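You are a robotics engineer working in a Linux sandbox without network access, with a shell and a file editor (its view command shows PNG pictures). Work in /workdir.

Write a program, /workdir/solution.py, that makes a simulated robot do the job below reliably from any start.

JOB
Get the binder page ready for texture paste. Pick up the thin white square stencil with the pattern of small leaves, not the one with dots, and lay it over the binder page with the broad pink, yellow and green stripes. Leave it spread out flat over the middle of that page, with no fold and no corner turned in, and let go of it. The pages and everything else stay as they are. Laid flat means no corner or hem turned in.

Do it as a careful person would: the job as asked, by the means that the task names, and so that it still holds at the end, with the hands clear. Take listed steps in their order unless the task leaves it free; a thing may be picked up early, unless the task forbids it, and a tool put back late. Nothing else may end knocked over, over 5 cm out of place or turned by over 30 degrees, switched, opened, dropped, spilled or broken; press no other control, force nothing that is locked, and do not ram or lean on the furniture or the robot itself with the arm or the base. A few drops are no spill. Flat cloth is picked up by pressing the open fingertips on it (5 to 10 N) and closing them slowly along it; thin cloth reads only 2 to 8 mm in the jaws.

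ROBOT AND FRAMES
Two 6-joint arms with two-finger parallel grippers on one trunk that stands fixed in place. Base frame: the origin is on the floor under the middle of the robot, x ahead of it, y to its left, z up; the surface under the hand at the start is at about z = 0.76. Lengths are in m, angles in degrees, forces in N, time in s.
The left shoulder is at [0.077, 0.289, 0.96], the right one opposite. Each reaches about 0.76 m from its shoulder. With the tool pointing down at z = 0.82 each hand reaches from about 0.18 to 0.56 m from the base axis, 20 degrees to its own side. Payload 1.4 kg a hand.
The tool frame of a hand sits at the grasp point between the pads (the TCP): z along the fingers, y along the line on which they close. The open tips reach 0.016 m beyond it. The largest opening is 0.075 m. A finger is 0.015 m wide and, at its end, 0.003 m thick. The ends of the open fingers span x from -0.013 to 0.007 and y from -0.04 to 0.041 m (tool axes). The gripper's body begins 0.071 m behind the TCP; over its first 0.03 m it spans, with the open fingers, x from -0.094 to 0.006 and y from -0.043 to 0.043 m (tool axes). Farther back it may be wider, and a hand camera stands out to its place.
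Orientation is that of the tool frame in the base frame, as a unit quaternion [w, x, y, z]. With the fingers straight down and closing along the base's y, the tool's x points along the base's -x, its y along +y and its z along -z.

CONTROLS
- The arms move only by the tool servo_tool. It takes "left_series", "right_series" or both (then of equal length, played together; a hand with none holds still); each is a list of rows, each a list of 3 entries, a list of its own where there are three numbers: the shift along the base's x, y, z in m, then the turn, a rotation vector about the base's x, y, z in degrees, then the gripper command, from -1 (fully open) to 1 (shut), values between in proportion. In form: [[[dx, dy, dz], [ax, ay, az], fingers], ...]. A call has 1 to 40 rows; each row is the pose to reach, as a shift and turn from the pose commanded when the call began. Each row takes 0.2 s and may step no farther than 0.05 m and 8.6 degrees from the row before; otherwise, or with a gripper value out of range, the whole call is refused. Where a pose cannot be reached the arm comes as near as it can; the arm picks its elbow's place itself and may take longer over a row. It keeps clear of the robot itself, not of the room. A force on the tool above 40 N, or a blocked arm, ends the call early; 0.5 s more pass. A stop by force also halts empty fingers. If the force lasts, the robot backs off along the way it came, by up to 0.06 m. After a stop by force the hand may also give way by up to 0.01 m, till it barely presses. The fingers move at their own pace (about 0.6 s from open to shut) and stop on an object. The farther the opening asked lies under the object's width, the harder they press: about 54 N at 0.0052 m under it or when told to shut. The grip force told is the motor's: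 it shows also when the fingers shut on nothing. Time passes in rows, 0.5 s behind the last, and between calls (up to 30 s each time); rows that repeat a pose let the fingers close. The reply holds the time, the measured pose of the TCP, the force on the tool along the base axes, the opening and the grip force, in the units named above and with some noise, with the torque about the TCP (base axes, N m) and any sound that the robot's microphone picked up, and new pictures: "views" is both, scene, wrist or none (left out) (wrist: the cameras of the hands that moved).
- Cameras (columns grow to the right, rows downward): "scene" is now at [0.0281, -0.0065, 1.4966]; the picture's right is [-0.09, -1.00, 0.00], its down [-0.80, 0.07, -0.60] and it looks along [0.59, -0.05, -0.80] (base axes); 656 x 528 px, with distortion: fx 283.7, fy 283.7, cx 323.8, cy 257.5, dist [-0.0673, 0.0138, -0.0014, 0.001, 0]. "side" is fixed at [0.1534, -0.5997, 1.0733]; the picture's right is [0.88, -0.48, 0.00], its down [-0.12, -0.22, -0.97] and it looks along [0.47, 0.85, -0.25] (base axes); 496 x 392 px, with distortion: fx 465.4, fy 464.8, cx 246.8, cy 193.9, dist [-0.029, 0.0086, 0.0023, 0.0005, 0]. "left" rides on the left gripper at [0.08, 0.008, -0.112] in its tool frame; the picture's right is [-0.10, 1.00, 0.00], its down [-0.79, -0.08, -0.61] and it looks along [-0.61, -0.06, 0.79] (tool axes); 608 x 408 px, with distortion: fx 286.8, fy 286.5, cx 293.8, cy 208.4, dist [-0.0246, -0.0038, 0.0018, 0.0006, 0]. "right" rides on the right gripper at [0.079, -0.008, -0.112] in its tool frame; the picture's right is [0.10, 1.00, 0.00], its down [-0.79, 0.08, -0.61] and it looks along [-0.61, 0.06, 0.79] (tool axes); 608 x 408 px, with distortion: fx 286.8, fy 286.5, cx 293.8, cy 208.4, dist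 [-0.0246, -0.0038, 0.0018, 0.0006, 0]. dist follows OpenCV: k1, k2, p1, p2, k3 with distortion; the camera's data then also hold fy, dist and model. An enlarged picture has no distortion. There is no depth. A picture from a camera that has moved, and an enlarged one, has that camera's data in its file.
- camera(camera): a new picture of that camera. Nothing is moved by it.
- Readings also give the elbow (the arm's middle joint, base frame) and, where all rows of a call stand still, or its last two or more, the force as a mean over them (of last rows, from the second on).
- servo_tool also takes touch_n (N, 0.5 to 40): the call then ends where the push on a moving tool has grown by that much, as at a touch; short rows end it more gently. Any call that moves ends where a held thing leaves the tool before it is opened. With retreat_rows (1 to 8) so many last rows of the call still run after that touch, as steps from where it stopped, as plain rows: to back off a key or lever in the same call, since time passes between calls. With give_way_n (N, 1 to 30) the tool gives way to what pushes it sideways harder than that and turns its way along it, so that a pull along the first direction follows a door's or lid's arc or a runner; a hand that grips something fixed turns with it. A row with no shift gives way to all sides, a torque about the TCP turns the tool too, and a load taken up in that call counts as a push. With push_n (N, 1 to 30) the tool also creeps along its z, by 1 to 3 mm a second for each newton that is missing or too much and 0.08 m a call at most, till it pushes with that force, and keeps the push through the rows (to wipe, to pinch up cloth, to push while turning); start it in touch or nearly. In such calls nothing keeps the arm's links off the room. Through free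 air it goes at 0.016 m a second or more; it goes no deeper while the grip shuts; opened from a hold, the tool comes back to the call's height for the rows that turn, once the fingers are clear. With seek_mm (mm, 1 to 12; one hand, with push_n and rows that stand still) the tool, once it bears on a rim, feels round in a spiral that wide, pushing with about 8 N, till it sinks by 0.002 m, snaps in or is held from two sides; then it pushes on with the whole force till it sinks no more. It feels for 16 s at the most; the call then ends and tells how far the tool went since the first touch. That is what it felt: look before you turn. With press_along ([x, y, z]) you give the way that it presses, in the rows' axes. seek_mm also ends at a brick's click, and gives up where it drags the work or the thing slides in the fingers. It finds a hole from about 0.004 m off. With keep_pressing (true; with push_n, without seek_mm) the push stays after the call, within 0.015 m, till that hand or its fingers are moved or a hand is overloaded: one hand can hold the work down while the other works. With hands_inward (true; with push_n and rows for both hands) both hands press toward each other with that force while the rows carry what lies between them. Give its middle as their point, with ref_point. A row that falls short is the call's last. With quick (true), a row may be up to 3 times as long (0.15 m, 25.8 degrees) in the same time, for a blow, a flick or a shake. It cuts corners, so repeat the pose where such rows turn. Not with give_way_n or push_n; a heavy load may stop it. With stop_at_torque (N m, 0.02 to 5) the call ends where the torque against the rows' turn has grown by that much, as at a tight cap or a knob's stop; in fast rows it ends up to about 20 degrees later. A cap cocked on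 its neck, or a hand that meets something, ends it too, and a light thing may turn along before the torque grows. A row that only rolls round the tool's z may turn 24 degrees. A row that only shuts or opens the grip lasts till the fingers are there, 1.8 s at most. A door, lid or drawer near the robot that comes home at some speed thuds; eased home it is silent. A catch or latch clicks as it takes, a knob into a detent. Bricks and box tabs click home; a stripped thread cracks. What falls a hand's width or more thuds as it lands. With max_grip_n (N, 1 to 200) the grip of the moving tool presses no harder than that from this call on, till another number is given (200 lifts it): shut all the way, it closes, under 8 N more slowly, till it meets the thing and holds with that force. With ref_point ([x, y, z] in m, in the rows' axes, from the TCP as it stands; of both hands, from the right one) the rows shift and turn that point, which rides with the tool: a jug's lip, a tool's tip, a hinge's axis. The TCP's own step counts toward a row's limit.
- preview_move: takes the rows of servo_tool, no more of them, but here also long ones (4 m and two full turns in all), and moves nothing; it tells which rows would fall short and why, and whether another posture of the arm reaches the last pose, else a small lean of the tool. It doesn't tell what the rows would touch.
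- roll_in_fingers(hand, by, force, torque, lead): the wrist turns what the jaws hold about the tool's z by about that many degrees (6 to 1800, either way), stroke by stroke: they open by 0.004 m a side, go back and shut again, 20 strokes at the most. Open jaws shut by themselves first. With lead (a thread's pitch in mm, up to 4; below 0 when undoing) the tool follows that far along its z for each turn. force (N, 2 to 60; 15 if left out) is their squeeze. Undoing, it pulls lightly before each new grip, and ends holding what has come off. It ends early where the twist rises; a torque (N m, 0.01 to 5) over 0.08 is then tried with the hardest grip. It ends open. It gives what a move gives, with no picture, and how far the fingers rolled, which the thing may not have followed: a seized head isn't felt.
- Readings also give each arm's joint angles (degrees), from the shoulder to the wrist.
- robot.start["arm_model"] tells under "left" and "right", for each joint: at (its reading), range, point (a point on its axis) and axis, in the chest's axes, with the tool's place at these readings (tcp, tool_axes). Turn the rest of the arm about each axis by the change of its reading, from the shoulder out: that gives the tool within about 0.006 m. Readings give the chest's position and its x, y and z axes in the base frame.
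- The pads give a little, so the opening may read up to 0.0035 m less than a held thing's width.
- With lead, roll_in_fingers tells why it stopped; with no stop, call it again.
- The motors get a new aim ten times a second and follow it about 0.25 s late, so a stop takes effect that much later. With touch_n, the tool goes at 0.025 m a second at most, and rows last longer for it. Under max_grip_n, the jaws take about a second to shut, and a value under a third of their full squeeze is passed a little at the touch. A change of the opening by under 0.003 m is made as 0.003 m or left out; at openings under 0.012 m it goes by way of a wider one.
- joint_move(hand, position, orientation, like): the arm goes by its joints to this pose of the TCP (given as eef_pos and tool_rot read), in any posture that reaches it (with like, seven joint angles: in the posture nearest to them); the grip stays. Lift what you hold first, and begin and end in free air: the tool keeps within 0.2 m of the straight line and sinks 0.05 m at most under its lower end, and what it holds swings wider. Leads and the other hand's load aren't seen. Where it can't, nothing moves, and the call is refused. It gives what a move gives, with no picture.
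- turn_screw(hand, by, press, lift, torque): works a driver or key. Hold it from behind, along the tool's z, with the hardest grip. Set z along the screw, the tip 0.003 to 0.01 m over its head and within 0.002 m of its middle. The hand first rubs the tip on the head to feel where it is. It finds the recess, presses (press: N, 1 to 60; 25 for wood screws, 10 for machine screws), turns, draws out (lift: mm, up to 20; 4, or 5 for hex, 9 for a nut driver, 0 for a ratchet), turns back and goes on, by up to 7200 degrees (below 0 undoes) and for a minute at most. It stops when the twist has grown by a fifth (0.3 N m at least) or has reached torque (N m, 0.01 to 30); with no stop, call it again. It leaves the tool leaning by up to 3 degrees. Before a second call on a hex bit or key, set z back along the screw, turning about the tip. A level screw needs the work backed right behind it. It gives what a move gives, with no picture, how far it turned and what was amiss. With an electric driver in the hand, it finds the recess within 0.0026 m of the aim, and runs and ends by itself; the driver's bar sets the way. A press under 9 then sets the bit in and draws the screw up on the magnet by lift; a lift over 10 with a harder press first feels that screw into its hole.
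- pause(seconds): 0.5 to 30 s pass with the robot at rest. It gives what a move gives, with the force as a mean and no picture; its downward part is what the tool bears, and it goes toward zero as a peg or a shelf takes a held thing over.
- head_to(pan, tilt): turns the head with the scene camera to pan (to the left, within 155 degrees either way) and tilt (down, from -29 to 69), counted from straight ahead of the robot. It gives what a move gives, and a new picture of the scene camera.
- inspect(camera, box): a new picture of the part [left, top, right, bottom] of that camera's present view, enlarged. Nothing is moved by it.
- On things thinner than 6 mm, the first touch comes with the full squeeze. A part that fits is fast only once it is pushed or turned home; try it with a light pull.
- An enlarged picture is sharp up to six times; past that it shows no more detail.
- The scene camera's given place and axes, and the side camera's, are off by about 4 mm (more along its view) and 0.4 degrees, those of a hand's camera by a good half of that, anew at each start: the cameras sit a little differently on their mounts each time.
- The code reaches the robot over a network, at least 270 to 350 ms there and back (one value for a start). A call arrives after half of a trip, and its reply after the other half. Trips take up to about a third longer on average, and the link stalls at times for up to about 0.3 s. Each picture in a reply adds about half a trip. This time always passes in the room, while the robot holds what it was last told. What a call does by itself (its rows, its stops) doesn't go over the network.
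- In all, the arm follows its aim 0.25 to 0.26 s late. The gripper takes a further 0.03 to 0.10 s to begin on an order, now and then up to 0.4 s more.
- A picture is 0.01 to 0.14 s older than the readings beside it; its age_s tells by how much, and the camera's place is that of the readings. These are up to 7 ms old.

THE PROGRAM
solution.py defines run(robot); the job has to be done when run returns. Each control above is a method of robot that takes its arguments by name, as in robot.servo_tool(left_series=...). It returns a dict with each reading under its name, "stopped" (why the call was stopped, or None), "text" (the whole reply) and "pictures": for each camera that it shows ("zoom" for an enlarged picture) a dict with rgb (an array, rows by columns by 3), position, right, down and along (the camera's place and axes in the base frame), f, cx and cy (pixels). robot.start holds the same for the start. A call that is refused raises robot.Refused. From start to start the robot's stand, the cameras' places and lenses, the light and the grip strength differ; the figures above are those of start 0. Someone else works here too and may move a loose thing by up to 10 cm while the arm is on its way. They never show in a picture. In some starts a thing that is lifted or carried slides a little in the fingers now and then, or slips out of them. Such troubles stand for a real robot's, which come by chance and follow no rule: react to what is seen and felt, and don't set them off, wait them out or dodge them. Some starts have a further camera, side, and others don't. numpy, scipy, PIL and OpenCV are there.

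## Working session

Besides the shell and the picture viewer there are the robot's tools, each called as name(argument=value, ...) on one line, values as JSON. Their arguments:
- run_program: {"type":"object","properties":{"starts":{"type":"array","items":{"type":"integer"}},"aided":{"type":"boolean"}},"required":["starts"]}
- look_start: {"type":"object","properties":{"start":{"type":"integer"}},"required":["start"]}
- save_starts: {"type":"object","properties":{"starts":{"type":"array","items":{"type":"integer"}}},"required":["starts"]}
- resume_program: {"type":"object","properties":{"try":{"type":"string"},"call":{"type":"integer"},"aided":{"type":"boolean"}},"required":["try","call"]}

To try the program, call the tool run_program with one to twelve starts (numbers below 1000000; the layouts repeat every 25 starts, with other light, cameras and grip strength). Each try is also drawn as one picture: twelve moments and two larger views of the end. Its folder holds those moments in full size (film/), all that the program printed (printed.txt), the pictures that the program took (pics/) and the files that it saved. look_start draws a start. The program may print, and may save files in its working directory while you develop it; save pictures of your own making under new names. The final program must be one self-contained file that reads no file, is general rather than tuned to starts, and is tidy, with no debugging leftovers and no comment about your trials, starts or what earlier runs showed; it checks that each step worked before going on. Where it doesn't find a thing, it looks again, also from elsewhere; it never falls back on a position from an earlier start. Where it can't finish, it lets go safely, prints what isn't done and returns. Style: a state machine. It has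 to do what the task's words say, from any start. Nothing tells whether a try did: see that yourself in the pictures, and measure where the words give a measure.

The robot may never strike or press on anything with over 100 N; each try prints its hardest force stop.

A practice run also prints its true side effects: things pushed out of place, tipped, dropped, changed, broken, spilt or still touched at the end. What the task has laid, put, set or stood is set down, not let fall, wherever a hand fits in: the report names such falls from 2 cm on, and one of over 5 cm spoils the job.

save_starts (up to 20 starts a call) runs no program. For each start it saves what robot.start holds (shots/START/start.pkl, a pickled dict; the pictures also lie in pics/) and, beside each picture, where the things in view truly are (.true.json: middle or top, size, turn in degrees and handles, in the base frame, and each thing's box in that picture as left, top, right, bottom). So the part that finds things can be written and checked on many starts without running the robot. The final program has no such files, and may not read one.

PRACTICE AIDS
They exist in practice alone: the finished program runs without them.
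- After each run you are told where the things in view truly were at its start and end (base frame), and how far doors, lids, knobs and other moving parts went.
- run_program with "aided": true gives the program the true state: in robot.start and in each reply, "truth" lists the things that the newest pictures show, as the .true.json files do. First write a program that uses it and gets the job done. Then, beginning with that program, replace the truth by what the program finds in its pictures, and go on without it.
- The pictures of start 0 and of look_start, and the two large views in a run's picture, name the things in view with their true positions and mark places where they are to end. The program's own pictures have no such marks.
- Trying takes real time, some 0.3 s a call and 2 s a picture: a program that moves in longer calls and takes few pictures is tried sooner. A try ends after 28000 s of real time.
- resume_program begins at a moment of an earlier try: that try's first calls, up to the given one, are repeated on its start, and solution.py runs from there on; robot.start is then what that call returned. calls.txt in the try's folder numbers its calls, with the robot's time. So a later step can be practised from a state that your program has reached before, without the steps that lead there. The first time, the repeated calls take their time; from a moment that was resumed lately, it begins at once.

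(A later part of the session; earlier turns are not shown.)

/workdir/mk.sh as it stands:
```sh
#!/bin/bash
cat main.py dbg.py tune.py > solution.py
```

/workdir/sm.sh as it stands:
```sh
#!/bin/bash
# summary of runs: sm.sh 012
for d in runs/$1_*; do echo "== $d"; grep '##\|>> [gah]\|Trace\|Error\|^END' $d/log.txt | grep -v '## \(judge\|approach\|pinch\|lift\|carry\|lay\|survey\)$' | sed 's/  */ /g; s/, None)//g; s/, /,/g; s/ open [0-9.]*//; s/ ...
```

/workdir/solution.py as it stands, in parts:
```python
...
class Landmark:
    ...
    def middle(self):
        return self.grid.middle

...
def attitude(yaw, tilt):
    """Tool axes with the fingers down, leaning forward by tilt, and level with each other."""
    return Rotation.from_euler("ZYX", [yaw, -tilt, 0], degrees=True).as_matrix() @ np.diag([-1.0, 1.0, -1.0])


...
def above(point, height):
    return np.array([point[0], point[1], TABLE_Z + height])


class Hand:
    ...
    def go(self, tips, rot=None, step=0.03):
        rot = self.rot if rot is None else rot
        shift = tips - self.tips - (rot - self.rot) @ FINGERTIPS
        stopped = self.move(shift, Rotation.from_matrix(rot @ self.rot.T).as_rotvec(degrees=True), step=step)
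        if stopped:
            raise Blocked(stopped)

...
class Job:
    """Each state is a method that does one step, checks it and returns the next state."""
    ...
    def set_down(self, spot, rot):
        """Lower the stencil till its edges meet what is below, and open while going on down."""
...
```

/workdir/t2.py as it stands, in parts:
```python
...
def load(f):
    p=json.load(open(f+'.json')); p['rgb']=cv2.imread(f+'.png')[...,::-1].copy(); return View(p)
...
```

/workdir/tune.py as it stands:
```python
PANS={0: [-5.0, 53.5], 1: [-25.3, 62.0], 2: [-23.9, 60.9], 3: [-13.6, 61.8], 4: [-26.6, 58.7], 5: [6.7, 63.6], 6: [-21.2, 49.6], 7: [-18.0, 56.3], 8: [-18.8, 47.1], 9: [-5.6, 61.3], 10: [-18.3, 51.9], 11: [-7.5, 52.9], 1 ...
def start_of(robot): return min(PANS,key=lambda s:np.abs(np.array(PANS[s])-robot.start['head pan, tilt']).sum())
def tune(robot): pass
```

run_program(starts=[10,11,12,25,14,16], aided=true)

```text
start 10: the program ran to its end; ended at 87 s after 59 calls; force stops 0; side effects: none; picture: runs/013_start10/film.png
truly, at the start (base frame, m): leaf stencil middle [0.38, -0.2, 0.76], its own corners [[0.3, -0.127, 0.76], [0.307, -0.28, 0.76], [0.46, -0.273, 0.76], [0.453, -0.12, 0.76]], 100% lying open; spot of the striped binder page top [0.602, -0.034, 0.76], turned -90.0 degrees; tall verse card middle [0.32, -0.4, 0.76], its own corners [[0.263, -0.382, 0.76], [0.288, -0.45, 0.76], [0.377, -0.418, 0.76], [0.352, -0.35, 0.76]], 100% lying open; heart print wing cutout middle [0.45, 0.231, 0.761], its own corners [[0.435, 0.252, 0.76], [0.426, 0.22, 0.761], [0.463, 0.197, 0.765], [0.477, 0.257, 0.76]], 100% lying open; jar lid middle [0.535, 0.123, 0.809], turned -78.0 degrees; small lace butterfly middle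 [0.465, 0.24, 0.762], its own corners [[0.441, 0.26, 0.761], [0.441, 0.22, 0.762], [0.486, 0.211, 0.763], [0.491, 0.265, 0.761]], 100% lying open; seven-leaf sprig cutout middle [0.459, 0.258, 0.762], its own corners [[0.432, 0.276, 0.763], [0.441, 0.25, 0.762], [0.477, 0.241, 0.762], [0.486, 0.263, 0.762]], 100% lying open; texture paste jar middle [0.535, 0.123, 0.786], turned -78.0 degrees; long rose cutout middle [0.484, 0.248, 0.761], its own corners [[0.443, 0.276, 0.761], [0.471, 0.231, 0.761], [0.53, 0.226, 0.761], [0.466, 0.281, 0.761]], 100% lying open; thin-veined lace butterfly middle [0.493, 0.252, 0.762], its own corners [[0.472, 0.272, 0.763], [0.472, 0.237, 0.763], [0.513, 0.223, 0.762], [0.504, 0.285, 0.762]], 100% lying open; spotted lace butterfly middle [0.496, 0.252, 0.763], its own corners [[0.474, 0.272, 0.763], [0.474, 0.232, 0.763], [0.515, 0.214, 0.763], [0.515, 0.29, 0.763]], 100% lying open; narrow heart print cutout middle [0.502, 0.251, 0.76], its own corners [[0.477, 0.271, 0.76], [0.491, 0.223, 0.76], [0.504, 0.223, 0.76], [0.54, 0.262, 0.76]], 100% lying open; rainbow binder page middle [0.605, -0.179, 0.761], its own corners [[0.5, -0.106, 0.761], [0.5, -0.252, 0.761], [0.71, -0.252, 0.761], [0.71, -0.106, 0.761]], 100% lying open; paste spatula middle [0.542, -0.372, 0.769], turned 6.0 degrees; long-winged lace butterfly middle [0.514, 0.263, 0.761], its own corners [[0.491, 0.28, 0.761], [0.496, 0.24, 0.762], [0.538, 0.24, 0.761], [0.529, 0.294, 0.762]], 100% lying open; ink blending tool middle [0.47, -0.45, 0.797], turned -90.0 degrees
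truly, at the end (base frame, m): leaf stencil middle [0.606, -0.031, 0.762], its own corners [[0.528, 0.044, 0.766], [0.531, -0.108, 0.765], [0.683, -0.106, 0.762], [0.68, 0.047, 0.761]], 100% lying open; spot of the striped binder page top [0.602, -0.034, 0.76], turned -90.0 degrees; tall verse card middle [0.32, -0.4, 0.76], its own corners [[0.263, -0.382, 0.76], [0.288, -0.45, 0.76], [0.377, -0.418, 0.76], [0.352, -0.35, 0.76]], 100% lying open; ink blending tool middle [0.47, -0.45, 0.797], turned -90.0 degrees; coral ink pad lid middle [0.462, -0.532, 0.773], turned -97.0 degrees; coral ink pad middle [0.462, -0.532, 0.767], turned -97.0 degrees; kraft card middle [0.5, 0.41, 0.761], its own corners [[0.452, 0.451, 0.761], [0.446, 0.376, 0.761], [0.548, 0.369, 0.761], [0.554, 0.444, 0.761]], 100% lying open; paste spatula middle [0.542, -0.372, 0.769], turned 6.0 degrees; seven-leaf sprig cutout middle [0.459, 0.258, 0.762], its own corners [[0.432, 0.276, 0.763], [0.441, 0.25, 0.762], [0.477, 0.241, 0.762], [0.486, 0.263, 0.762]], 100% lying open; teal ink pad lid middle [0.457, -0.631, 0.773], turned -85.0 degrees; teal ink pad middle [0.457, -0.631, 0.767], turned -85.0 degrees; heart print wing cutout middle [0.45, 0.231, 0.761], its own corners [[0.435, 0.252, 0.76], [0.426, 0.22, 0.761], [0.463, 0.197, 0.765], [0.477, 0.257, 0.76]], 100% lying open; small lace butterfly middle [0.465, 0.24, 0.762], its own corners [[0.441, 0.26, 0.761], [0.441, 0.22, 0.762], [0.486, 0.211, 0.763], [0.491, 0.265, 0.761]], 100% lying open; long rose cutout middle [0.484, 0.248, 0.761], its own corners [[0.443, 0.276, 0.761], [0.471, 0.231, 0.761], [0.53, 0.226, 0.761], [0.466, 0.281, 0.761]], 100% lying open; thin-veined lace butterfly middle [0.493, 0.252, 0.762], its own corners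 [[0.472, 0.272, 0.763], [0.472, 0.237, 0.763], [0.513, 0.223, 0.762], [0.504, 0.285, 0.762]], 100% lying open; spotted lace butterfly middle [0.496, 0.252, 0.763], its own corners [[0.474, 0.272, 0.763], [0.474, 0.232, 0.763], [0.515, 0.214, 0.763], [0.515, 0.29, 0.763]], 100% lying open

start 11: the program ran to its end; ended at 106 s after 69 calls; force stops 0; side effects: none; picture: runs/013_start11/film.png
truly, at the start (base frame, m): leaf stencil middle [0.38, -0.25, 0.76], its own corners [[0.3, -0.177, 0.76], [0.307, -0.33, 0.76], [0.46, -0.323, 0.76], [0.453, -0.17, 0.76]], 100% lying open; spot of the striped binder page top [0.602, -0.084, 0.76], turned -90.0 degrees; heart print wing cutout middle [0.45, 0.181, 0.761], its own corners [[0.435, 0.202, 0.76], [0.426, 0.17, 0.761], [0.463, 0.147, 0.765], [0.477, 0.207, 0.76]], 100% lying open; small lace butterfly middle [0.465, 0.19, 0.762], its own corners [[0.441, 0.21, 0.761], [0.441, 0.17, 0.762], [0.486, 0.161, 0.763], [0.491, 0.214, 0.761]], 100% lying open; jar lid middle [0.535, 0.073, 0.809], turned -78.0 degrees; seven-leaf sprig cutout middle [0.459, 0.208, 0.762], its own corners [[0.432, 0.226, 0.763], [0.441, 0.199, 0.762], [0.477, 0.191, 0.762], [0.486, 0.213, 0.762]], 100% lying open; long rose cutout middle [0.484, 0.198, 0.761], its own corners [[0.443, 0.226, 0.761], [0.471, 0.181, 0.761], [0.53, 0.176, 0.761], [0.466, 0.231, 0.761]], 100% lying open; texture paste jar middle [0.535, 0.073, 0.786], turned -78.0 degrees; thin-veined lace butterfly middle [0.493, 0.202, 0.762], its own corners [[0.473, 0.222, 0.763], [0.473, 0.186, 0.763], [0.513, 0.173, 0.762], [0.504, 0.235, 0.762]], 100% lying open; spotted lace butterfly middle [0.496, 0.202, 0.763], its own corners [[0.474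, 0.222, 0.763], [0.474, 0.182, 0.763], [0.515, 0.164, 0.763], [0.515, 0.24, 0.763]], 100% lying open; narrow heart print cutout middle [0.502, 0.2, 0.76], its own corners [[0.478, 0.221, 0.76], [0.491, 0.173, 0.76], [0.504, 0.173, 0.76], [0.54, 0.212, 0.76]], 100% lying open; long-winged lace butterfly middle [0.514, 0.213, 0.761], its own corners [[0.491, 0.23, 0.761], [0.496, 0.19, 0.762], [0.538, 0.19, 0.761], [0.529, 0.243, 0.762]], 100% lying open; word strip middle [0.557, 0.151, 0.762], its own corners [[0.51, 0.174, 0.761], [0.601, 0.121, 0.76], [0.605, 0.128, 0.76], [0.514, 0.181, 0.761]], 100% lying open; wide rose spray cutout middle [0.577, 0.143, 0.761], its own corners [[0.554, 0.169, 0.761], [0.558, 0.125, 0.76], [0.593, 0.108, 0.762], [0.598, 0.155, 0.76]], 100% lying open; tall verse card middle [0.32, -0.45, 0.76], its own corners [[0.263, -0.432, 0.76], [0.288, -0.5, 0.76], [0.377, -0.468, 0.76], [0.352, -0.4, 0.76]], 100% lying open; striped binder page middle [0.602, -0.084, 0.761], its own corners [[0.495, -0.013, 0.761], [0.5, -0.161, 0.762], [0.709, -0.154, 0.761], [0.704, -0.006, 0.761]], 100% lying open
truly, at the end (base frame, m): leaf stencil middle [0.605, -0.078, 0.763], its own corners [[0.527, -0.006, 0.772], [0.533, -0.158, 0.767], [0.685, -0.151, 0.762], [0.677, 0.001, 0.762]], 100% lying open; spot of the striped binder page top [0.602, -0.084, 0.76], turned -90.0 degrees; tall verse card middle [0.32, -0.45, 0.76], its own corners [[0.263, -0.432, 0.76], [0.288, -0.5, 0.76], [0.377, -0.468, 0.76], [0.352, -0.4, 0.76]], 100% lying open; ink blending tool middle [0.47, -0.5, 0.797], turned -90.0 degrees; coral ink pad lid middle [0.462, -0.582, 0.773], turned -97.0 degrees; kraft card middle [0.5, 0.36, 0.761], its own corners [[0.452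, 0.401, 0.761], [0.447, 0.326, 0.761], [0.548, 0.318, 0.761], [0.554, 0.394, 0.761]], 100% lying open; coral ink pad middle [0.462, -0.582, 0.767], turned -97.0 degrees; paste spatula middle [0.541, -0.422, 0.769], turned 6.0 degrees; blank binder page middle [0.54, 0.505, 0.76], its own corners [[0.434, 0.577, 0.76], [0.436, 0.429, 0.76], [0.646, 0.433, 0.76], [0.644, 0.581, 0.76]], 100% lying open; seven-leaf sprig cutout middle [0.459, 0.208, 0.762], its own corners [[0.432, 0.226, 0.763], [0.441, 0.199, 0.762], [0.477, 0.191, 0.762], [0.486, 0.213, 0.762]], 100% lying open; teal ink pad lid middle [0.457, -0.681, 0.773], turned -85.0 degrees; teal ink pad middle [0.457, -0.681, 0.767], turned -85.0 degrees; small lace butterfly middle [0.465, 0.19, 0.762], its own corners [[0.441, 0.21, 0.761], [0.441, 0.17, 0.762], [0.486, 0.161, 0.763], [0.491, 0.214, 0.761]], 100% lying open; heart print wing cutout middle [0.45, 0.181, 0.761], its own corners [[0.435, 0.202, 0.76], [0.426, 0.17, 0.761], [0.463, 0.147, 0.765], [0.477, 0.207, 0.76]], 100% lying open; long rose cutout middle [0.484, 0.198, 0.761], its own corners [[0.443, 0.226, 0.761], [0.471, 0.181, 0.761], [0.53, 0.176, 0.761], [0.466, 0.231, 0.761]], 100% lying open; thin-veined lace butterfly middle [0.493, 0.202, 0.762], its own corners [[0.473, 0.222, 0.763], [0.473, 0.186, 0.763], [0.513, 0.173, 0.762], [0.504, 0.235, 0.762]], 100% lying open

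start 12: the program ran to its end; ended at 90 s after 63 calls; force stops 0; side effects: none; picture: runs/013_start12/film.png
truly, at the start (base frame, m): leaf stencil middle [0.38, -0.2, 0.76], its own corners [[0.3, -0.127, 0.76], [0.307, -0.28, 0.76], [0.46, -0.273, 0.76], [0.453, -0.12, 0.76]], 100% lying open; spot of the striped binder page top [0.602, -0.034, 0.76], turned -90.0 degrees; heart print wing cutout middle [0.45, 0.231, 0.761], its own corners [[0.435, 0.252, 0.76], [0.426, 0.22, 0.761], [0.463, 0.197, 0.765], [0.477, 0.257, 0.76]], 100% lying open; jar lid middle [0.535, 0.123, 0.809], turned -78.0 degrees; small lace butterfly middle [0.465, 0.24, 0.762], its own corners [[0.441, 0.26, 0.761], [0.441, 0.22, 0.762], [0.486, 0.211, 0.763], [0.491, 0.264, 0.761]], 100% lying open; seven-leaf sprig cutout middle [0.459, 0.258, 0.762], its own corners [[0.432, 0.276, 0.763], [0.441, 0.249, 0.762], [0.477, 0.241, 0.762], [0.486, 0.263, 0.762]], 100% lying open; texture paste jar middle [0.535, 0.123, 0.786], turned -78.0 degrees; long rose cutout middle [0.484, 0.248, 0.761], its own corners [[0.443, 0.276, 0.761], [0.471, 0.231, 0.761], [0.53, 0.226, 0.761], [0.466, 0.281, 0.761]], 100% lying open; thin-veined lace butterfly middle [0.493, 0.252, 0.762], its own corners [[0.473, 0.272, 0.763], [0.473, 0.236, 0.763], [0.513, 0.223, 0.762], [0.504, 0.285, 0.762]], 100% lying open; spotted lace butterfly middle [0.496, 0.252, 0.763], its own corners [[0.474, 0.272, 0.763], [0.474, 0.232, 0.763], [0.515, 0.214, 0.763], [0.515, 0.29, 0.763]], 100% lying open; narrow heart print cutout middle [0.502, 0.25, 0.76], its own corners [[0.478, 0.271, 0.76], [0.491, 0.223, 0.76], [0.504, 0.223, 0.76], [0.54, 0.262, 0.76]], 100% lying open; long-winged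 lace butterfly middle [0.514, 0.263, 0.761], its own corners [[0.491, 0.28, 0.761], [0.496, 0.24, 0.762], [0.538, 0.24, 0.761], [0.529, 0.293, 0.762]], 100% lying open; word strip middle [0.557, 0.201, 0.762], its own corners [[0.51, 0.224, 0.761], [0.601, 0.171, 0.76], [0.605, 0.178, 0.76], [0.514, 0.231, 0.761]], 100% lying open; wide rose spray cutout middle [0.577, 0.193, 0.761], its own corners [[0.554, 0.219, 0.761], [0.558, 0.175, 0.76], [0.593, 0.158, 0.762], [0.598, 0.205, 0.76]], 100% lying open; tall verse card middle [0.32, -0.4, 0.76], its own corners [[0.263, -0.382, 0.76], [0.288, -0.45, 0.76], [0.377, -0.418, 0.76], [0.352, -0.35, 0.76]], 100% lying open; striped binder page middle [0.602, -0.034, 0.761], its own corners [[0.495, 0.037, 0.761], [0.5, -0.111, 0.762], [0.709, -0.104, 0.761], [0.704, 0.044, 0.761]], 100% lying open
truly, at the end (base frame, m): leaf stencil middle [0.604, -0.03, 0.762], its own corners [[0.529, 0.047, 0.767], [0.527, -0.105, 0.764], [0.679, -0.107, 0.762], [0.681, 0.045, 0.761]], 100% lying open; spot of the striped binder page top [0.602, -0.034, 0.76], turned -90.0 degrees; tall verse card middle [0.32, -0.4, 0.76], its own corners [[0.263, -0.382, 0.76], [0.288, -0.45, 0.76], [0.377, -0.418, 0.76], [0.352, -0.35, 0.76]], 100% lying open; ink blending tool middle [0.47, -0.45, 0.797], turned -90.0 degrees; coral ink pad lid middle [0.462, -0.532, 0.773], turned -97.0 degrees; coral ink pad middle [0.462, -0.532, 0.767], turned -97.0 degrees; kraft card middle [0.5, 0.41, 0.761], its own corners [[0.452, 0.451, 0.761], [0.447, 0.376, 0.761], [0.548, 0.368, 0.761], [0.554, 0.444, 0.761]], 100% lying open; paste spatula middle [0.541, -0.372, 0.769], turned 6.0 degrees; teal ink pad lid middle [0.457, -0.631, 0.773], turned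 -85.0 degrees; seven-leaf sprig cutout middle [0.459, 0.258, 0.762], its own corners [[0.432, 0.276, 0.763], [0.441, 0.249, 0.762], [0.477, 0.241, 0.762], [0.486, 0.263, 0.762]], 100% lying open; teal ink pad middle [0.457, -0.631, 0.767], turned -85.0 degrees; heart print wing cutout middle [0.45, 0.231, 0.761], its own corners [[0.435, 0.252, 0.76], [0.426, 0.22, 0.761], [0.463, 0.197, 0.765], [0.477, 0.257, 0.76]], 100% lying open; small lace butterfly middle [0.465, 0.24, 0.762], its own corners [[0.441, 0.26, 0.761], [0.441, 0.22, 0.762], [0.486, 0.211, 0.763], [0.491, 0.264, 0.761]], 100% lying open; long rose cutout middle [0.484, 0.248, 0.761], its own corners [[0.443, 0.276, 0.761], [0.471, 0.231, 0.761], [0.53, 0.226, 0.761], [0.466, 0.281, 0.761]], 100% lying open; blank binder page middle [0.54, 0.555, 0.76], its own corners [[0.434, 0.627, 0.76], [0.436, 0.479, 0.76], [0.646, 0.483, 0.76], [0.644, 0.631, 0.76]], 100% lying open; thin-veined lace butterfly middle [0.493, 0.252, 0.762], its own corners [[0.473, 0.272, 0.763], [0.473, 0.236, 0.763], [0.513, 0.223, 0.762], [0.504, 0.285, 0.762]], 100% lying open

start 25: the program ran to its end; ended at 89 s after 60 calls; force stops 0; side effects: none; picture: runs/013_start25/film.png
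truly, at the start (base frame, m): leaf stencil middle [0.38, -0.15, 0.76], its own corners [[0.3, -0.077, 0.76], [0.307, -0.23, 0.76], [0.46, -0.223, 0.76], [0.453, -0.07, 0.76]], 100% lying open; spot of the striped binder page top [0.602, 0.016, 0.76], turned -90.0 degrees; jar lid middle [0.535, 0.173, 0.809], turned -78.0 degrees; tall verse card middle [0.32, -0.35, 0.76], its own corners [[0.263, -0.332, 0.76], [0.288, -0.4, 0.76], [0.377, -0.368, 0.76], [0.352, -0.3, 0.76]], 100% lying open; heart print wing cutout middle [0.45, 0.281, 0.761], its own corners [[0.435, 0.302, 0.76], [0.426, 0.27, 0.761], [0.463, 0.247, 0.765], [0.477, 0.307, 0.76]], 100% lying open; texture paste jar middle [0.535, 0.173, 0.786], turned -78.0 degrees; small lace butterfly middle [0.465, 0.29, 0.762], its own corners [[0.441, 0.31, 0.761], [0.441, 0.27, 0.762], [0.486, 0.261, 0.763], [0.491, 0.314, 0.761]], 100% lying open; seven-leaf sprig cutout middle [0.459, 0.308, 0.762], its own corners [[0.432, 0.326, 0.763], [0.441, 0.299, 0.762], [0.477, 0.291, 0.762], [0.486, 0.313, 0.762]], 100% lying open; long rose cutout middle [0.484, 0.298, 0.761], its own corners [[0.443, 0.326, 0.761], [0.471, 0.281, 0.761], [0.53, 0.276, 0.761], [0.466, 0.331, 0.761]], 100% lying open; rainbow binder page middle [0.605, -0.129, 0.761], its own corners [[0.5, -0.056, 0.761], [0.5, -0.202, 0.761], [0.71, -0.202, 0.761], [0.71, -0.057, 0.761]], 100% lying open; paste spatula middle [0.541, -0.322, 0.769], turned 6.0 degrees; thin-veined lace butterfly middle [0.493, 0.302, 0.762], its own corners [[0.473, 0.322, 0.763], [0.473, 0.286, 0.763], [0.513, 0.273, 0.762], [0.504, 0.335, 0.762]], 100% lying open; spotted lace butterfly middle [0.496, 0.302, 0.763], its own corners [[0.474, 0.322, 0.763],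 [0.474, 0.282, 0.763], [0.515, 0.264, 0.763], [0.515, 0.34, 0.763]], 100% lying open; narrow heart print cutout middle [0.502, 0.3, 0.76], its own corners [[0.478, 0.321, 0.76], [0.491, 0.273, 0.76], [0.504, 0.273, 0.76], [0.54, 0.312, 0.76]], 100% lying open; ink blending tool middle [0.47, -0.4, 0.797], turned -90.0 degrees; long-winged lace butterfly middle [0.514, 0.313, 0.761], its own corners [[0.491, 0.33, 0.761], [0.496, 0.29, 0.762], [0.538, 0.29, 0.761], [0.529, 0.343, 0.762]], 100% lying open
truly, at the end (base frame, m): leaf stencil middle [0.605, 0.019, 0.762], its own corners [[0.526, 0.092, 0.766], [0.531, -0.06, 0.765], [0.683, -0.055, 0.762], [0.678, 0.098, 0.762]], 100% lying open; spot of the striped binder page top [0.602, 0.016, 0.76], turned -90.0 degrees; tall verse card middle [0.32, -0.35, 0.76], its own corners [[0.263, -0.332, 0.76], [0.288, -0.4, 0.76], [0.377, -0.368, 0.76], [0.352, -0.3, 0.76]], 100% lying open; ink blending tool middle [0.47, -0.4, 0.797], turned -90.0 degrees; coral ink pad lid middle [0.462, -0.482, 0.773], turned -97.0 degrees; coral ink pad middle [0.462, -0.482, 0.767], turned -97.0 degrees; kraft card middle [0.5, 0.46, 0.761], its own corners [[0.452, 0.501, 0.761], [0.447, 0.426, 0.761], [0.548, 0.418, 0.761], [0.554, 0.494, 0.761]], 100% lying open; seven-leaf sprig cutout middle [0.459, 0.308, 0.762], its own corners [[0.432, 0.326, 0.763], [0.441, 0.299, 0.762], [0.477, 0.291, 0.762], [0.486, 0.313, 0.762]], 100% lying open; teal ink pad lid middle [0.457, -0.581, 0.773], turned -85.0 degrees; teal ink pad middle [0.457, -0.581, 0.767], turned -85.0 degrees; heart print wing cutout middle [0.45, 0.281, 0.761], its own corners [[0.435, 0.302, 0.76], [0.426, 0.27, 0.761], [0.463, 0.247, 0.765], [0.477, 0.307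, 0.76]], 100% lying open; small lace butterfly middle [0.465, 0.29, 0.762], its own corners [[0.441, 0.31, 0.761], [0.441, 0.27, 0.762], [0.486, 0.261, 0.763], [0.491, 0.314, 0.761]], 100% lying open; long rose cutout middle [0.484, 0.298, 0.761], its own corners [[0.443, 0.326, 0.761], [0.471, 0.281, 0.761], [0.53, 0.276, 0.761], [0.466, 0.331, 0.761]], 100% lying open; thin-veined lace butterfly middle [0.493, 0.302, 0.762], its own corners [[0.473, 0.322, 0.763], [0.473, 0.286, 0.763], [0.513, 0.273, 0.762], [0.504, 0.335, 0.762]], 100% lying open; spotted lace butterfly middle [0.496, 0.302, 0.763], its own corners [[0.474, 0.322, 0.763], [0.474, 0.282, 0.763], [0.515, 0.264, 0.763], [0.515, 0.34, 0.763]], 100% lying open; paste spatula middle [0.541, -0.322, 0.769], turned 6.0 degrees

start 14: the program ran to its end; ended at 102 s after 64 calls; force stops 0; side effects: none; picture: runs/013_start14/film.png
truly, at the start (base frame, m): leaf stencil middle [0.38, -0.2, 0.76], its own corners [[0.3, -0.127, 0.76], [0.307, -0.28, 0.76], [0.46, -0.273, 0.76], [0.453, -0.12, 0.76]], 100% lying open; spot of the striped binder page top [0.602, -0.034, 0.76], turned -90.0 degrees; tall verse card middle [0.32, -0.4, 0.76], its own corners [[0.263, -0.382, 0.76], [0.288, -0.45, 0.76], [0.377, -0.418, 0.76], [0.352, -0.35, 0.76]], 100% lying open; jar lid middle [0.535, 0.123, 0.809], turned -78.0 degrees; paste spatula middle [0.542, -0.372, 0.769], turned 6.0 degrees; heart print wing cutout middle [0.45, 0.231, 0.761], its own corners [[0.435, 0.252, 0.76], [0.426, 0.22, 0.761], [0.463, 0.197, 0.765], [0.477, 0.257, 0.76]], 100% lying open; ink blending tool middle [0.47, -0.45, 0.797], turned -90.0 degrees; rainbow binder page middle [0.605, -0.179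, 0.761], its own corners [[0.5, -0.106, 0.761], [0.5, -0.252, 0.761], [0.71, -0.252, 0.761], [0.71, -0.106, 0.761]], 100% lying open; texture paste jar middle [0.535, 0.123, 0.786], turned -78.0 degrees; small lace butterfly middle [0.465, 0.24, 0.762], its own corners [[0.441, 0.26, 0.761], [0.441, 0.22, 0.762], [0.486, 0.211, 0.763], [0.491, 0.265, 0.761]], 100% lying open; seven-leaf sprig cutout middle [0.459, 0.258, 0.762], its own corners [[0.432, 0.276, 0.763], [0.441, 0.25, 0.762], [0.477, 0.241, 0.762], [0.486, 0.263, 0.762]], 100% lying open; long rose cutout middle [0.484, 0.248, 0.761], its own corners [[0.443, 0.276, 0.761], [0.471, 0.231, 0.761], [0.53, 0.226, 0.761], [0.466, 0.281, 0.761]], 100% lying open; thin-veined lace butterfly middle [0.493, 0.252, 0.762], its own corners [[0.472, 0.272, 0.763], [0.472, 0.237, 0.763], [0.513, 0.223, 0.762], [0.504, 0.285, 0.762]], 100% lying open; spotted lace butterfly middle [0.496, 0.252, 0.763], its own corners [[0.474, 0.272, 0.763], [0.474, 0.232, 0.763], [0.515, 0.214, 0.763], [0.515, 0.29, 0.763]], 100% lying open; narrow heart print cutout middle [0.502, 0.251, 0.76], its own corners [[0.477, 0.271, 0.76], [0.491, 0.223, 0.76], [0.504, 0.223, 0.76], [0.54, 0.262, 0.76]], 100% lying open; striped binder page middle [0.602, -0.034, 0.761], its own corners [[0.495, 0.037, 0.761], [0.5, -0.111, 0.762], [0.709, -0.104, 0.761], [0.704, 0.044, 0.761]], 100% lying open
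truly, at the end (base frame, m): leaf stencil middle [0.607, -0.025, 0.763], its own corners [[0.532, 0.051, 0.772], [0.532, -0.101, 0.77], [0.683, -0.1, 0.762], [0.682, 0.052, 0.762]], 100% lying open; spot of the striped binder page top [0.602, -0.034, 0.76], turned -90.0 degrees; tall verse card middle [0.32, -0.4, 0.76], its own corners [[0.263, -0.382, 0.76], [0.288, -0.45, 0.76], [0.377, -0.418, 0.76], [0.352, -0.35, 0.76]], 100% lying open; ink blending tool middle [0.47, -0.45, 0.797], turned -90.0 degrees; coral ink pad lid middle [0.462, -0.532, 0.773], turned -97.0 degrees; coral ink pad middle [0.462, -0.532, 0.767], turned -97.0 degrees; kraft card middle [0.5, 0.41, 0.761], its own corners [[0.452, 0.451, 0.761], [0.446, 0.376, 0.761], [0.548, 0.369, 0.761], [0.554, 0.444, 0.761]], 100% lying open; paste spatula middle [0.542, -0.372, 0.769], turned 6.0 degrees; teal ink pad lid middle [0.457, -0.631, 0.773], turned -85.0 degrees; teal ink pad middle [0.457, -0.631, 0.767], turned -85.0 degrees; seven-leaf sprig cutout middle [0.459, 0.258, 0.762], its own corners [[0.432, 0.276, 0.763], [0.441, 0.25, 0.762], [0.477, 0.241, 0.762], [0.486, 0.263, 0.762]], 100% lying open; heart print wing cutout middle [0.45, 0.231, 0.761], its own corners [[0.435, 0.252, 0.76], [0.426, 0.22, 0.761], [0.463, 0.197, 0.765], [0.477, 0.257, 0.76]], 100% lying open; small lace butterfly middle [0.465, 0.24, 0.762], its own corners [[0.441, 0.26, 0.761], [0.441, 0.22, 0.762], [0.486, 0.211, 0.763], [0.491, 0.265, 0.761]], 100% lying open; blank binder page middle [0.54, 0.555, 0.76], its own corners [[0.434, 0.627, 0.76], [0.436, 0.479, 0.76], [0.646, 0.483, 0.76], [0.644, 0.631, 0.76]], 100% lying open; long rose cutout middle [0.484, 0.248, 0.761], its own corners [[0.443, 0.276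, 0.761], [0.471, 0.231, 0.761], [0.53, 0.226, 0.761], [0.466, 0.281, 0.761]], 100% lying open; thin-veined lace butterfly middle [0.493, 0.252, 0.762], its own corners [[0.472, 0.272, 0.763], [0.472, 0.237, 0.763], [0.513, 0.223, 0.762], [0.504, 0.285, 0.762]], 100% lying open

start 16: the program ran to its end; ended at 100 s after 64 calls; force stops 0; side effects: none; picture: runs/013_start16/film.png
truly, at the start (base frame, m): leaf stencil middle [0.38, -0.2, 0.76], its own corners [[0.3, -0.127, 0.76], [0.307, -0.28, 0.76], [0.46, -0.273, 0.76], [0.453, -0.12, 0.76]], 100% lying open; spot of the striped binder page top [0.602, -0.034, 0.76], turned -90.0 degrees; jar lid middle [0.535, 0.123, 0.809], turned -78.0 degrees; heart print wing cutout middle [0.45, 0.231, 0.761], its own corners [[0.435, 0.252, 0.76], [0.426, 0.22, 0.761], [0.463, 0.197, 0.765], [0.477, 0.257, 0.76]], 100% lying open; small lace butterfly middle [0.465, 0.24, 0.762], its own corners [[0.441, 0.26, 0.761], [0.441, 0.22, 0.762], [0.486, 0.211, 0.763], [0.491, 0.265, 0.761]], 100% lying open; tall verse card middle [0.32, -0.4, 0.76], its own corners [[0.263, -0.382, 0.76], [0.288, -0.45, 0.76], [0.377, -0.418, 0.76], [0.352, -0.35, 0.76]], 100% lying open; seven-leaf sprig cutout middle [0.459, 0.258, 0.762], its own corners [[0.432, 0.276, 0.763], [0.441, 0.25, 0.762], [0.477, 0.241, 0.762], [0.486, 0.263, 0.762]], 100% lying open; texture paste jar middle [0.535, 0.123, 0.786], turned -78.0 degrees; long rose cutout middle [0.484, 0.248, 0.761], its own corners [[0.443, 0.276, 0.761], [0.471, 0.231, 0.761], [0.53, 0.226, 0.761], [0.466, 0.281, 0.761]], 100% lying open; rainbow binder page middle [0.605, -0.179, 0.761], its own corners [[0.5, -0.106, 0.761], [0.5, -0.252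, 0.761], [0.71, -0.252, 0.761], [0.71, -0.106, 0.761]], 100% lying open; striped binder page middle [0.602, -0.034, 0.761], its own corners [[0.495, 0.037, 0.761], [0.5, -0.111, 0.762], [0.709, -0.104, 0.761], [0.704, 0.044, 0.761]], 100% lying open; thin-veined lace butterfly middle [0.493, 0.252, 0.762], its own corners [[0.472, 0.272, 0.763], [0.472, 0.237, 0.763], [0.513, 0.223, 0.762], [0.504, 0.285, 0.762]], 100% lying open; spotted lace butterfly middle [0.496, 0.252, 0.763], its own corners [[0.474, 0.272, 0.763], [0.474, 0.232, 0.763], [0.515, 0.214, 0.763], [0.515, 0.29, 0.763]], 100% lying open; narrow heart print cutout middle [0.502, 0.251, 0.76], its own corners [[0.477, 0.271, 0.76], [0.491, 0.223, 0.76], [0.504, 0.223, 0.76], [0.54, 0.262, 0.76]], 100% lying open; paste spatula middle [0.542, -0.372, 0.769], turned 6.0 degrees; long-winged lace butterfly middle [0.514, 0.263, 0.761], its own corners [[0.491, 0.28, 0.761], [0.496, 0.24, 0.762], [0.538, 0.24, 0.761], [0.529, 0.294, 0.762]], 100% lying open
truly, at the end (base frame, m): leaf stencil middle [0.602, -0.03, 0.763], its own corners [[0.525, 0.044, 0.769], [0.529, -0.108, 0.77], [0.68, -0.104, 0.763], [0.676, 0.049, 0.762]], 100% lying open; spot of the striped binder page top [0.602, -0.034, 0.76], turned -90.0 degrees; tall verse card middle [0.32, -0.4, 0.76], its own corners [[0.263, -0.382, 0.76], [0.288, -0.45, 0.76], [0.377, -0.418, 0.76], [0.352, -0.35, 0.76]], 100% lying open; ink blending tool middle [0.47, -0.45, 0.797], turned -90.0 degrees; coral ink pad lid middle [0.462, -0.532, 0.773], turned -97.0 degrees; coral ink pad middle [0.462, -0.532, 0.767], turned -97.0 degrees; kraft card middle [0.5, 0.41, 0.761], its own corners [[0.452, 0.451, 0.761], [0.446, 0.376, 0.761], [0.548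, 0.369, 0.761], [0.554, 0.444, 0.761]], 100% lying open; paste spatula middle [0.542, -0.372, 0.769], turned 6.0 degrees; teal ink pad lid middle [0.457, -0.631, 0.773], turned -85.0 degrees; teal ink pad middle [0.457, -0.631, 0.767], turned -85.0 degrees; seven-leaf sprig cutout middle [0.459, 0.258, 0.762], its own corners [[0.432, 0.276, 0.763], [0.441, 0.25, 0.762], [0.477, 0.241, 0.762], [0.486, 0.263, 0.762]], 100% lying open; heart print wing cutout middle [0.45, 0.231, 0.761], its own corners [[0.435, 0.252, 0.76], [0.426, 0.22, 0.761], [0.463, 0.197, 0.765], [0.477, 0.257, 0.76]], 100% lying open; small lace butterfly middle [0.465, 0.24, 0.762], its own corners [[0.441, 0.26, 0.761], [0.441, 0.22, 0.762], [0.486, 0.211, 0.763], [0.491, 0.265, 0.761]], 100% lying open; blank binder page middle [0.54, 0.555, 0.76], its own corners [[0.434, 0.627, 0.76], [0.436, 0.479, 0.76], [0.646, 0.483, 0.76], [0.644, 0.631, 0.76]], 100% lying open; long rose cutout middle [0.484, 0.248, 0.761], its own corners [[0.443, 0.276, 0.761], [0.471, 0.231, 0.761], [0.53, 0.226, 0.761], [0.466, 0.281, 0.761]], 100% lying open; thin-veined lace butterfly middle [0.493, 0.252, 0.762], its own corners [[0.472, 0.272, 0.763], [0.472, 0.237, 0.763], [0.513, 0.223, 0.762], [0.504, 0.285, 0.762]], 100% lying open
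```

```bash
cd /workdir; ./sm.sh 013 | grep -v '## survey'; python3 - <<'E'
import pickle
L=pickle.load(open('/workdir/runs/013_start14/log.pkl','rb'))
for t in L[-1][2]['truth']:
    if t['name']=='leaf stencil' or 'spot' in t['name']: print(t)
E
```

```text
== runs/013_start10
## drawn [ 8.6 10. ]
 grip [36.9 0.1] 0.3
 after lift ST [376,-200,126] y4 p-1 n34 f108 cz [94,96,93,94] t165 [602,-34]
 held lay ST [602,-33,63] y3 p0 n34 f109 cz [30,32,31,32] t101 [602,-34]
 after lay ST [606,-31,2] y1 p-2 n152 f153 cz [6,5,2,1] t11 [602,-33]
## done: the stencil lies 6 mm from the page's middle,flat within 4 mm
END {'bla': [540,555],'rai': [605,-179],'str': [602,-33]}
== runs/013_start11
## drawn [-0.7 10. ]
## drawn [ 0.9 -0.1]
## drawn [5.7 9.4]
 grip [36.8 -4.9] 0.2
 after lift ST [372,-248,121] y4 p-1 n43 f114 cz [96,86,83,95] t159 [602,-84]
 held lay ST [602,-78,55] y2 p-0 n43 f114 cz [28,20,19,28] t92 [602,-84]
 after lay ST [605,-78,3] y3 p-3 n152 f152 cz [12,7,2,2] t12 [600,-87]
## done: the stencil lies 12 mm from the page's middle,flat within 3 mm
END {'bla': [540,505],'rai': [605,-229],'str': [600,-87]}
== runs/013_start12
## drawn [8.4 9. ]
## drawn [8.3 9.9]
 grip [35.9 -7.5] 0.9
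 after lift ST [370,-204,125] y3 p-2 n42 f115 cz [102,92,89,95] t165 [602,-34]
 held lay ST [596,-31,48] y2 p-2 n43 f116 cz [24,14,10,17] t87 [602,-34]
 after lay ST [604,-30,2] y-1 p-2 n152 f152 cz [7,4,2,1] t9 [602,-34]
## done: the stencil lies 6 mm from the page's middle,flat within 5 mm
END {'bla': [540,555],'rai': [605,-179],'str': [602,-34]}
== runs/013_start14
## drawn [ 6.9 10.2]
## drawn [9.7 9.9]
 grip [38.1 -8.5] -1.0
 after lift ST [377,-202,120] y3 p-0 n43 f115 cz [93,85,82,95] t157 [602,-34]
 held lay ST [602,-27,59] y3 p0 n43 f116 cz [31,24,22,34] t96 [602,-34]
 after lay ST [607,-25,3] y0 p-3 n152 f152 cz [12,10,2,2] t12 [601,-38]
## done: the stencil lies 15 mm from the page's middle,flat within 5 mm
END {'bla': [540,555],'rai': [605,-179],'str': [601,-38]}
== runs/013_start16
## drawn [5.8 9.3]
## drawn [9.4 8.8]
 grip [38.2 -8.7] -0.4
 after lift ST [372,-203,124] y3 p-2 n43 f117 cz [99,91,85,97] t163 [602,-34]
 held lay ST [599,-26,57] y2 p-1 n43 f116 cz [31,23,18,31] t96 [602,-34]
 after lay ST [602,-30,3] y2 p-3 n152 f153 cz [9,10,3,2] t10 [602,-34]
## done: the stencil lies 5 mm from the page's middle,flat within 3 mm
END {'bla': [540,555],'rai': [605,-179],'str': [602,-34]}
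== runs/013_start25
## drawn [11.3 8.9]
 grip [38.2 -0.5] 0.2
 after lift ST [378,-150,120] y5 p-1 n32 f110 cz [89,89,86,87] t159 [602,16]
 held lay ST [601,17,57] y3 p-1 n33 f110 cz [26,26,22,25] t96 [602,16]
 after lay ST [605,19,2] y2 p-1 n152 f153 cz [6,5,2,2] t11 [602,16]
## done: the stencil lies 5 mm from the page's middle,flat within 3 mm
END {'rai': [605,-129],'str': [602,16]}
{'name': 'leaf stencil', 'centre': [0.607, -0.025, 0.763], 'corners': [[0.683, -0.1, 0.762], [0.682, 0.052, 0.762], [0.532, 0.051, 0.772], [0.532, -0.101, 0.77]], 'top_z': 0.772, 'own_corners': [[0.532, 0.051, 0.772], [0.532, -0.101, 0.77], [0.683, -0.1, 0.762], [0.682, 0.052, 0.762]], 'lies_open': 1.0}
{'name': 'spot of the striped binder page', 'top': [0.602, -0.034, 0.76], 'size': [0.148, 0.21], 'yaw': -90.0}
```

View /workdir/runs/013_start14/film.png

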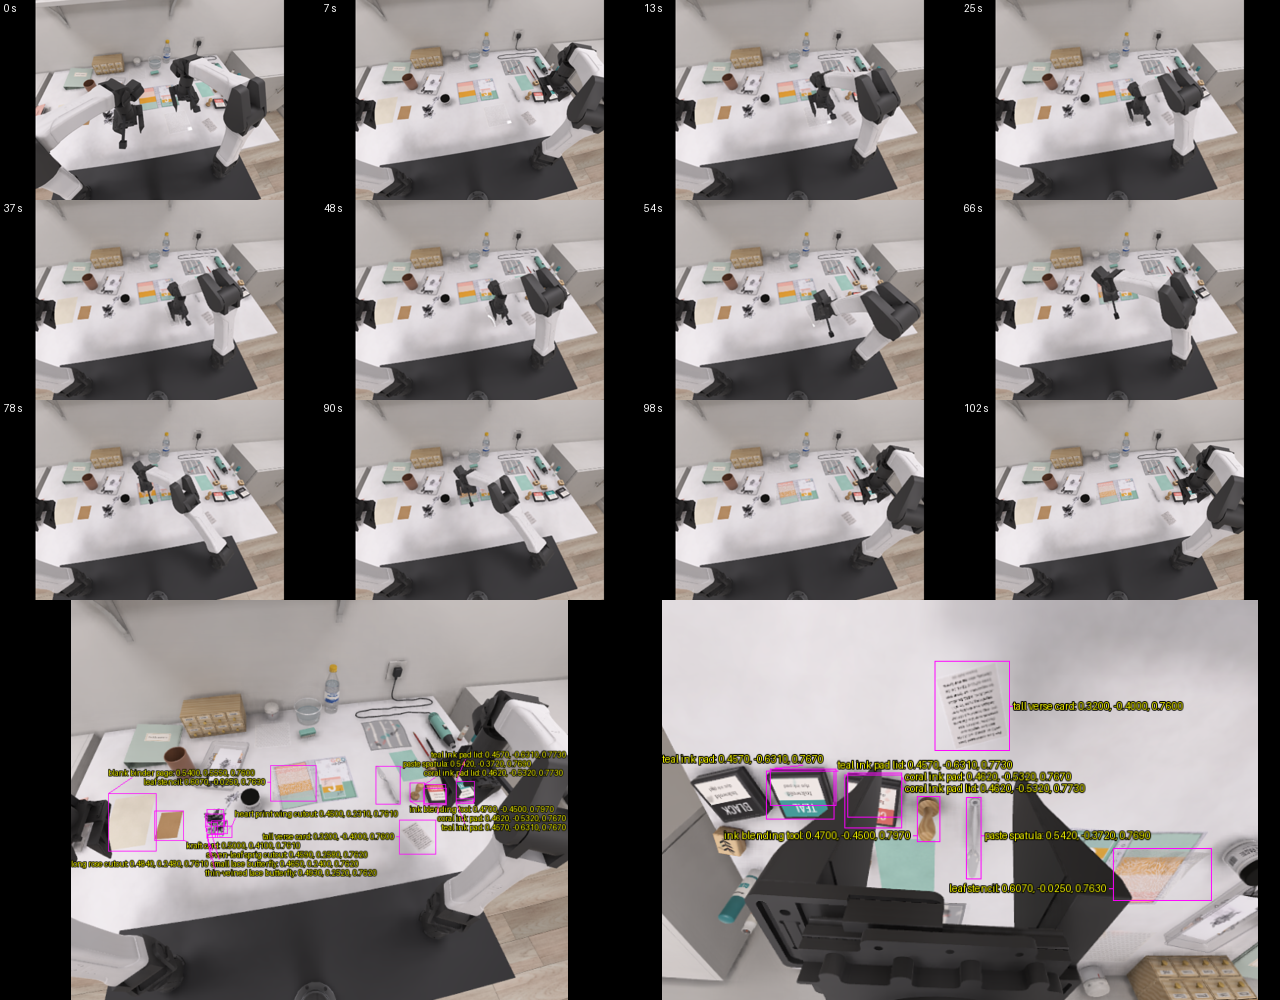

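```bash
cd /workdir && python3 - <<'E'
t=open('tune.py').read().split('def tune')[0]
t+='''
def path(pinch,rises,final):
    gaps=np.arange(pinch-3,final-0.1,-3)
    return tuple((-1 if i==0 and rises(g)<=0 else rises(g)/1000,float(g)/1000) for i,g in enumerate(gaps))
NOW=lambda g: np.interp(-g,[-54,-51,-48,-45,-42,-39,-36,-33,-30,-27],[-1,-1,1,4,9,16,23,30,36,41])
def shifted(d): return lambda g: NOW(g-d) if g-d>=27 else 41+2*(27-g+d)
def tune(robot):
    G=globals(); s=start_of(robot)
    # pinch gap, path shift, final gap, lean
    T={13:[(57,3,33,0),(57,3,30,0),(57,3,27,0),(57,3,27,25),(54,0,27,0),(54,0,27,25)],
       15:[(60,6,30,0),(57,3,30,0),(57,3,30,25),(54,3,30,0),(54,0,30,0),(54,0,27,0)],
       17:[(57,6,30,0),(57,6,30,25),(57,3,30,25),(57,0,30,25),(57,0,27,25),(54,0,27,25)]}[s]
    st={'i':-1}
    def nxt():
        st['i']+=1
        if st['i']>=len(T): return False
        p,d,f,l=T[st['i']]; G['PINCH_GAP']=p/1000; A=list(path(p,shifted(d),f))
        if A[0][0]>-1: A=[(-1,p/1000)]+A
        G['ARCH']=tuple(A); k=(75-p)/21
        G['PRESSES']=((11,0.016*k),(12,0.015*k),(13,0.014*k)); st['lean']=l
        print('TRIAL',T[st['i']]); return True
    def judge(self):
        print('RES',self.robot.prev); return self.approach if nxt() else None
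    Job.judge=judge
    def laying_pose(self):
        return np.array([0.06+0.46+0.004*st['lean'],-0.3]),None
    Job.laying_pose=laying_pose
    def carry(self):
        h=self.hand; rot=attitude(2,st['lean']); spot=np.array([0.342,self.stencil.middle[1]])
        h.go(above(spot+[0.05,0.12],0.14),rot,step=0.018); h.go(above(spot,0.14),rot,step=0.018)
        print('HELD',self.robot.prev)
        h.go(above(spot,0.08),rot,step=0.008)
        self.set_down(spot,rot); return self.survey
    Job.carry=carry
'''
open('tune.py','w').write(t)
E
./mk.sh; python3 -c "
import solution as s
for a in [(57,3,33),(60,6,30),(57,6,30),(54,0,27),(54,3,30)]: print(s.path(a[0],s.shifted(a[1]),a[2]))"
```

```text
((-1, 0.054), (np.float64(0.001), 0.051), (np.float64(0.004), 0.048), (np.float64(0.009), 0.045), (np.float64(0.016), 0.042), (np.float64(0.023), 0.039), (np.float64(0.03), 0.036), (np.float64(0.036), 0.033))
((-1, 0.057), (np.float64(0.001), 0.054), (np.float64(0.004), 0.051), (np.float64(0.009), 0.048), (np.float64(0.016), 0.045), (np.float64(0.023), 0.042), (np.float64(0.03), 0.039), (np.float64(0.036), 0.036), (np.float64(0.041), 0.033), (np.float64(0.047), 0.03))
((np.float64(0.001), 0.054), (np.float64(0.004), 0.051), (np.float64(0.009), 0.048), (np.float64(0.016), 0.045), (np.float64(0.023), 0.042), (np.float64(0.03), 0.039), (np.float64(0.036), 0.036), (np.float64(0.041), 0.033), (np.float64(0.047), 0.03))
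((-1, 0.051), (np.float64(0.001), 0.048), (np.float64(0.004), 0.045), (np.float64(0.009), 0.042), (np.float64(0.016), 0.039), (np.float64(0.023), 0.036), (np.float64(0.03), 0.033), (np.float64(0.036), 0.03), (np.float64(0.041), 0.027))
((np.float64(0.001), 0.051), (np.float64(0.004), 0.048), (np.float64(0.009), 0.045), (np.float64(0.016), 0.042), (np.float64(0.023), 0.039), (np.float64(0.03), 0.036), (np.float64(0.036), 0.033), (np.float64(0.041), 0.03))
```

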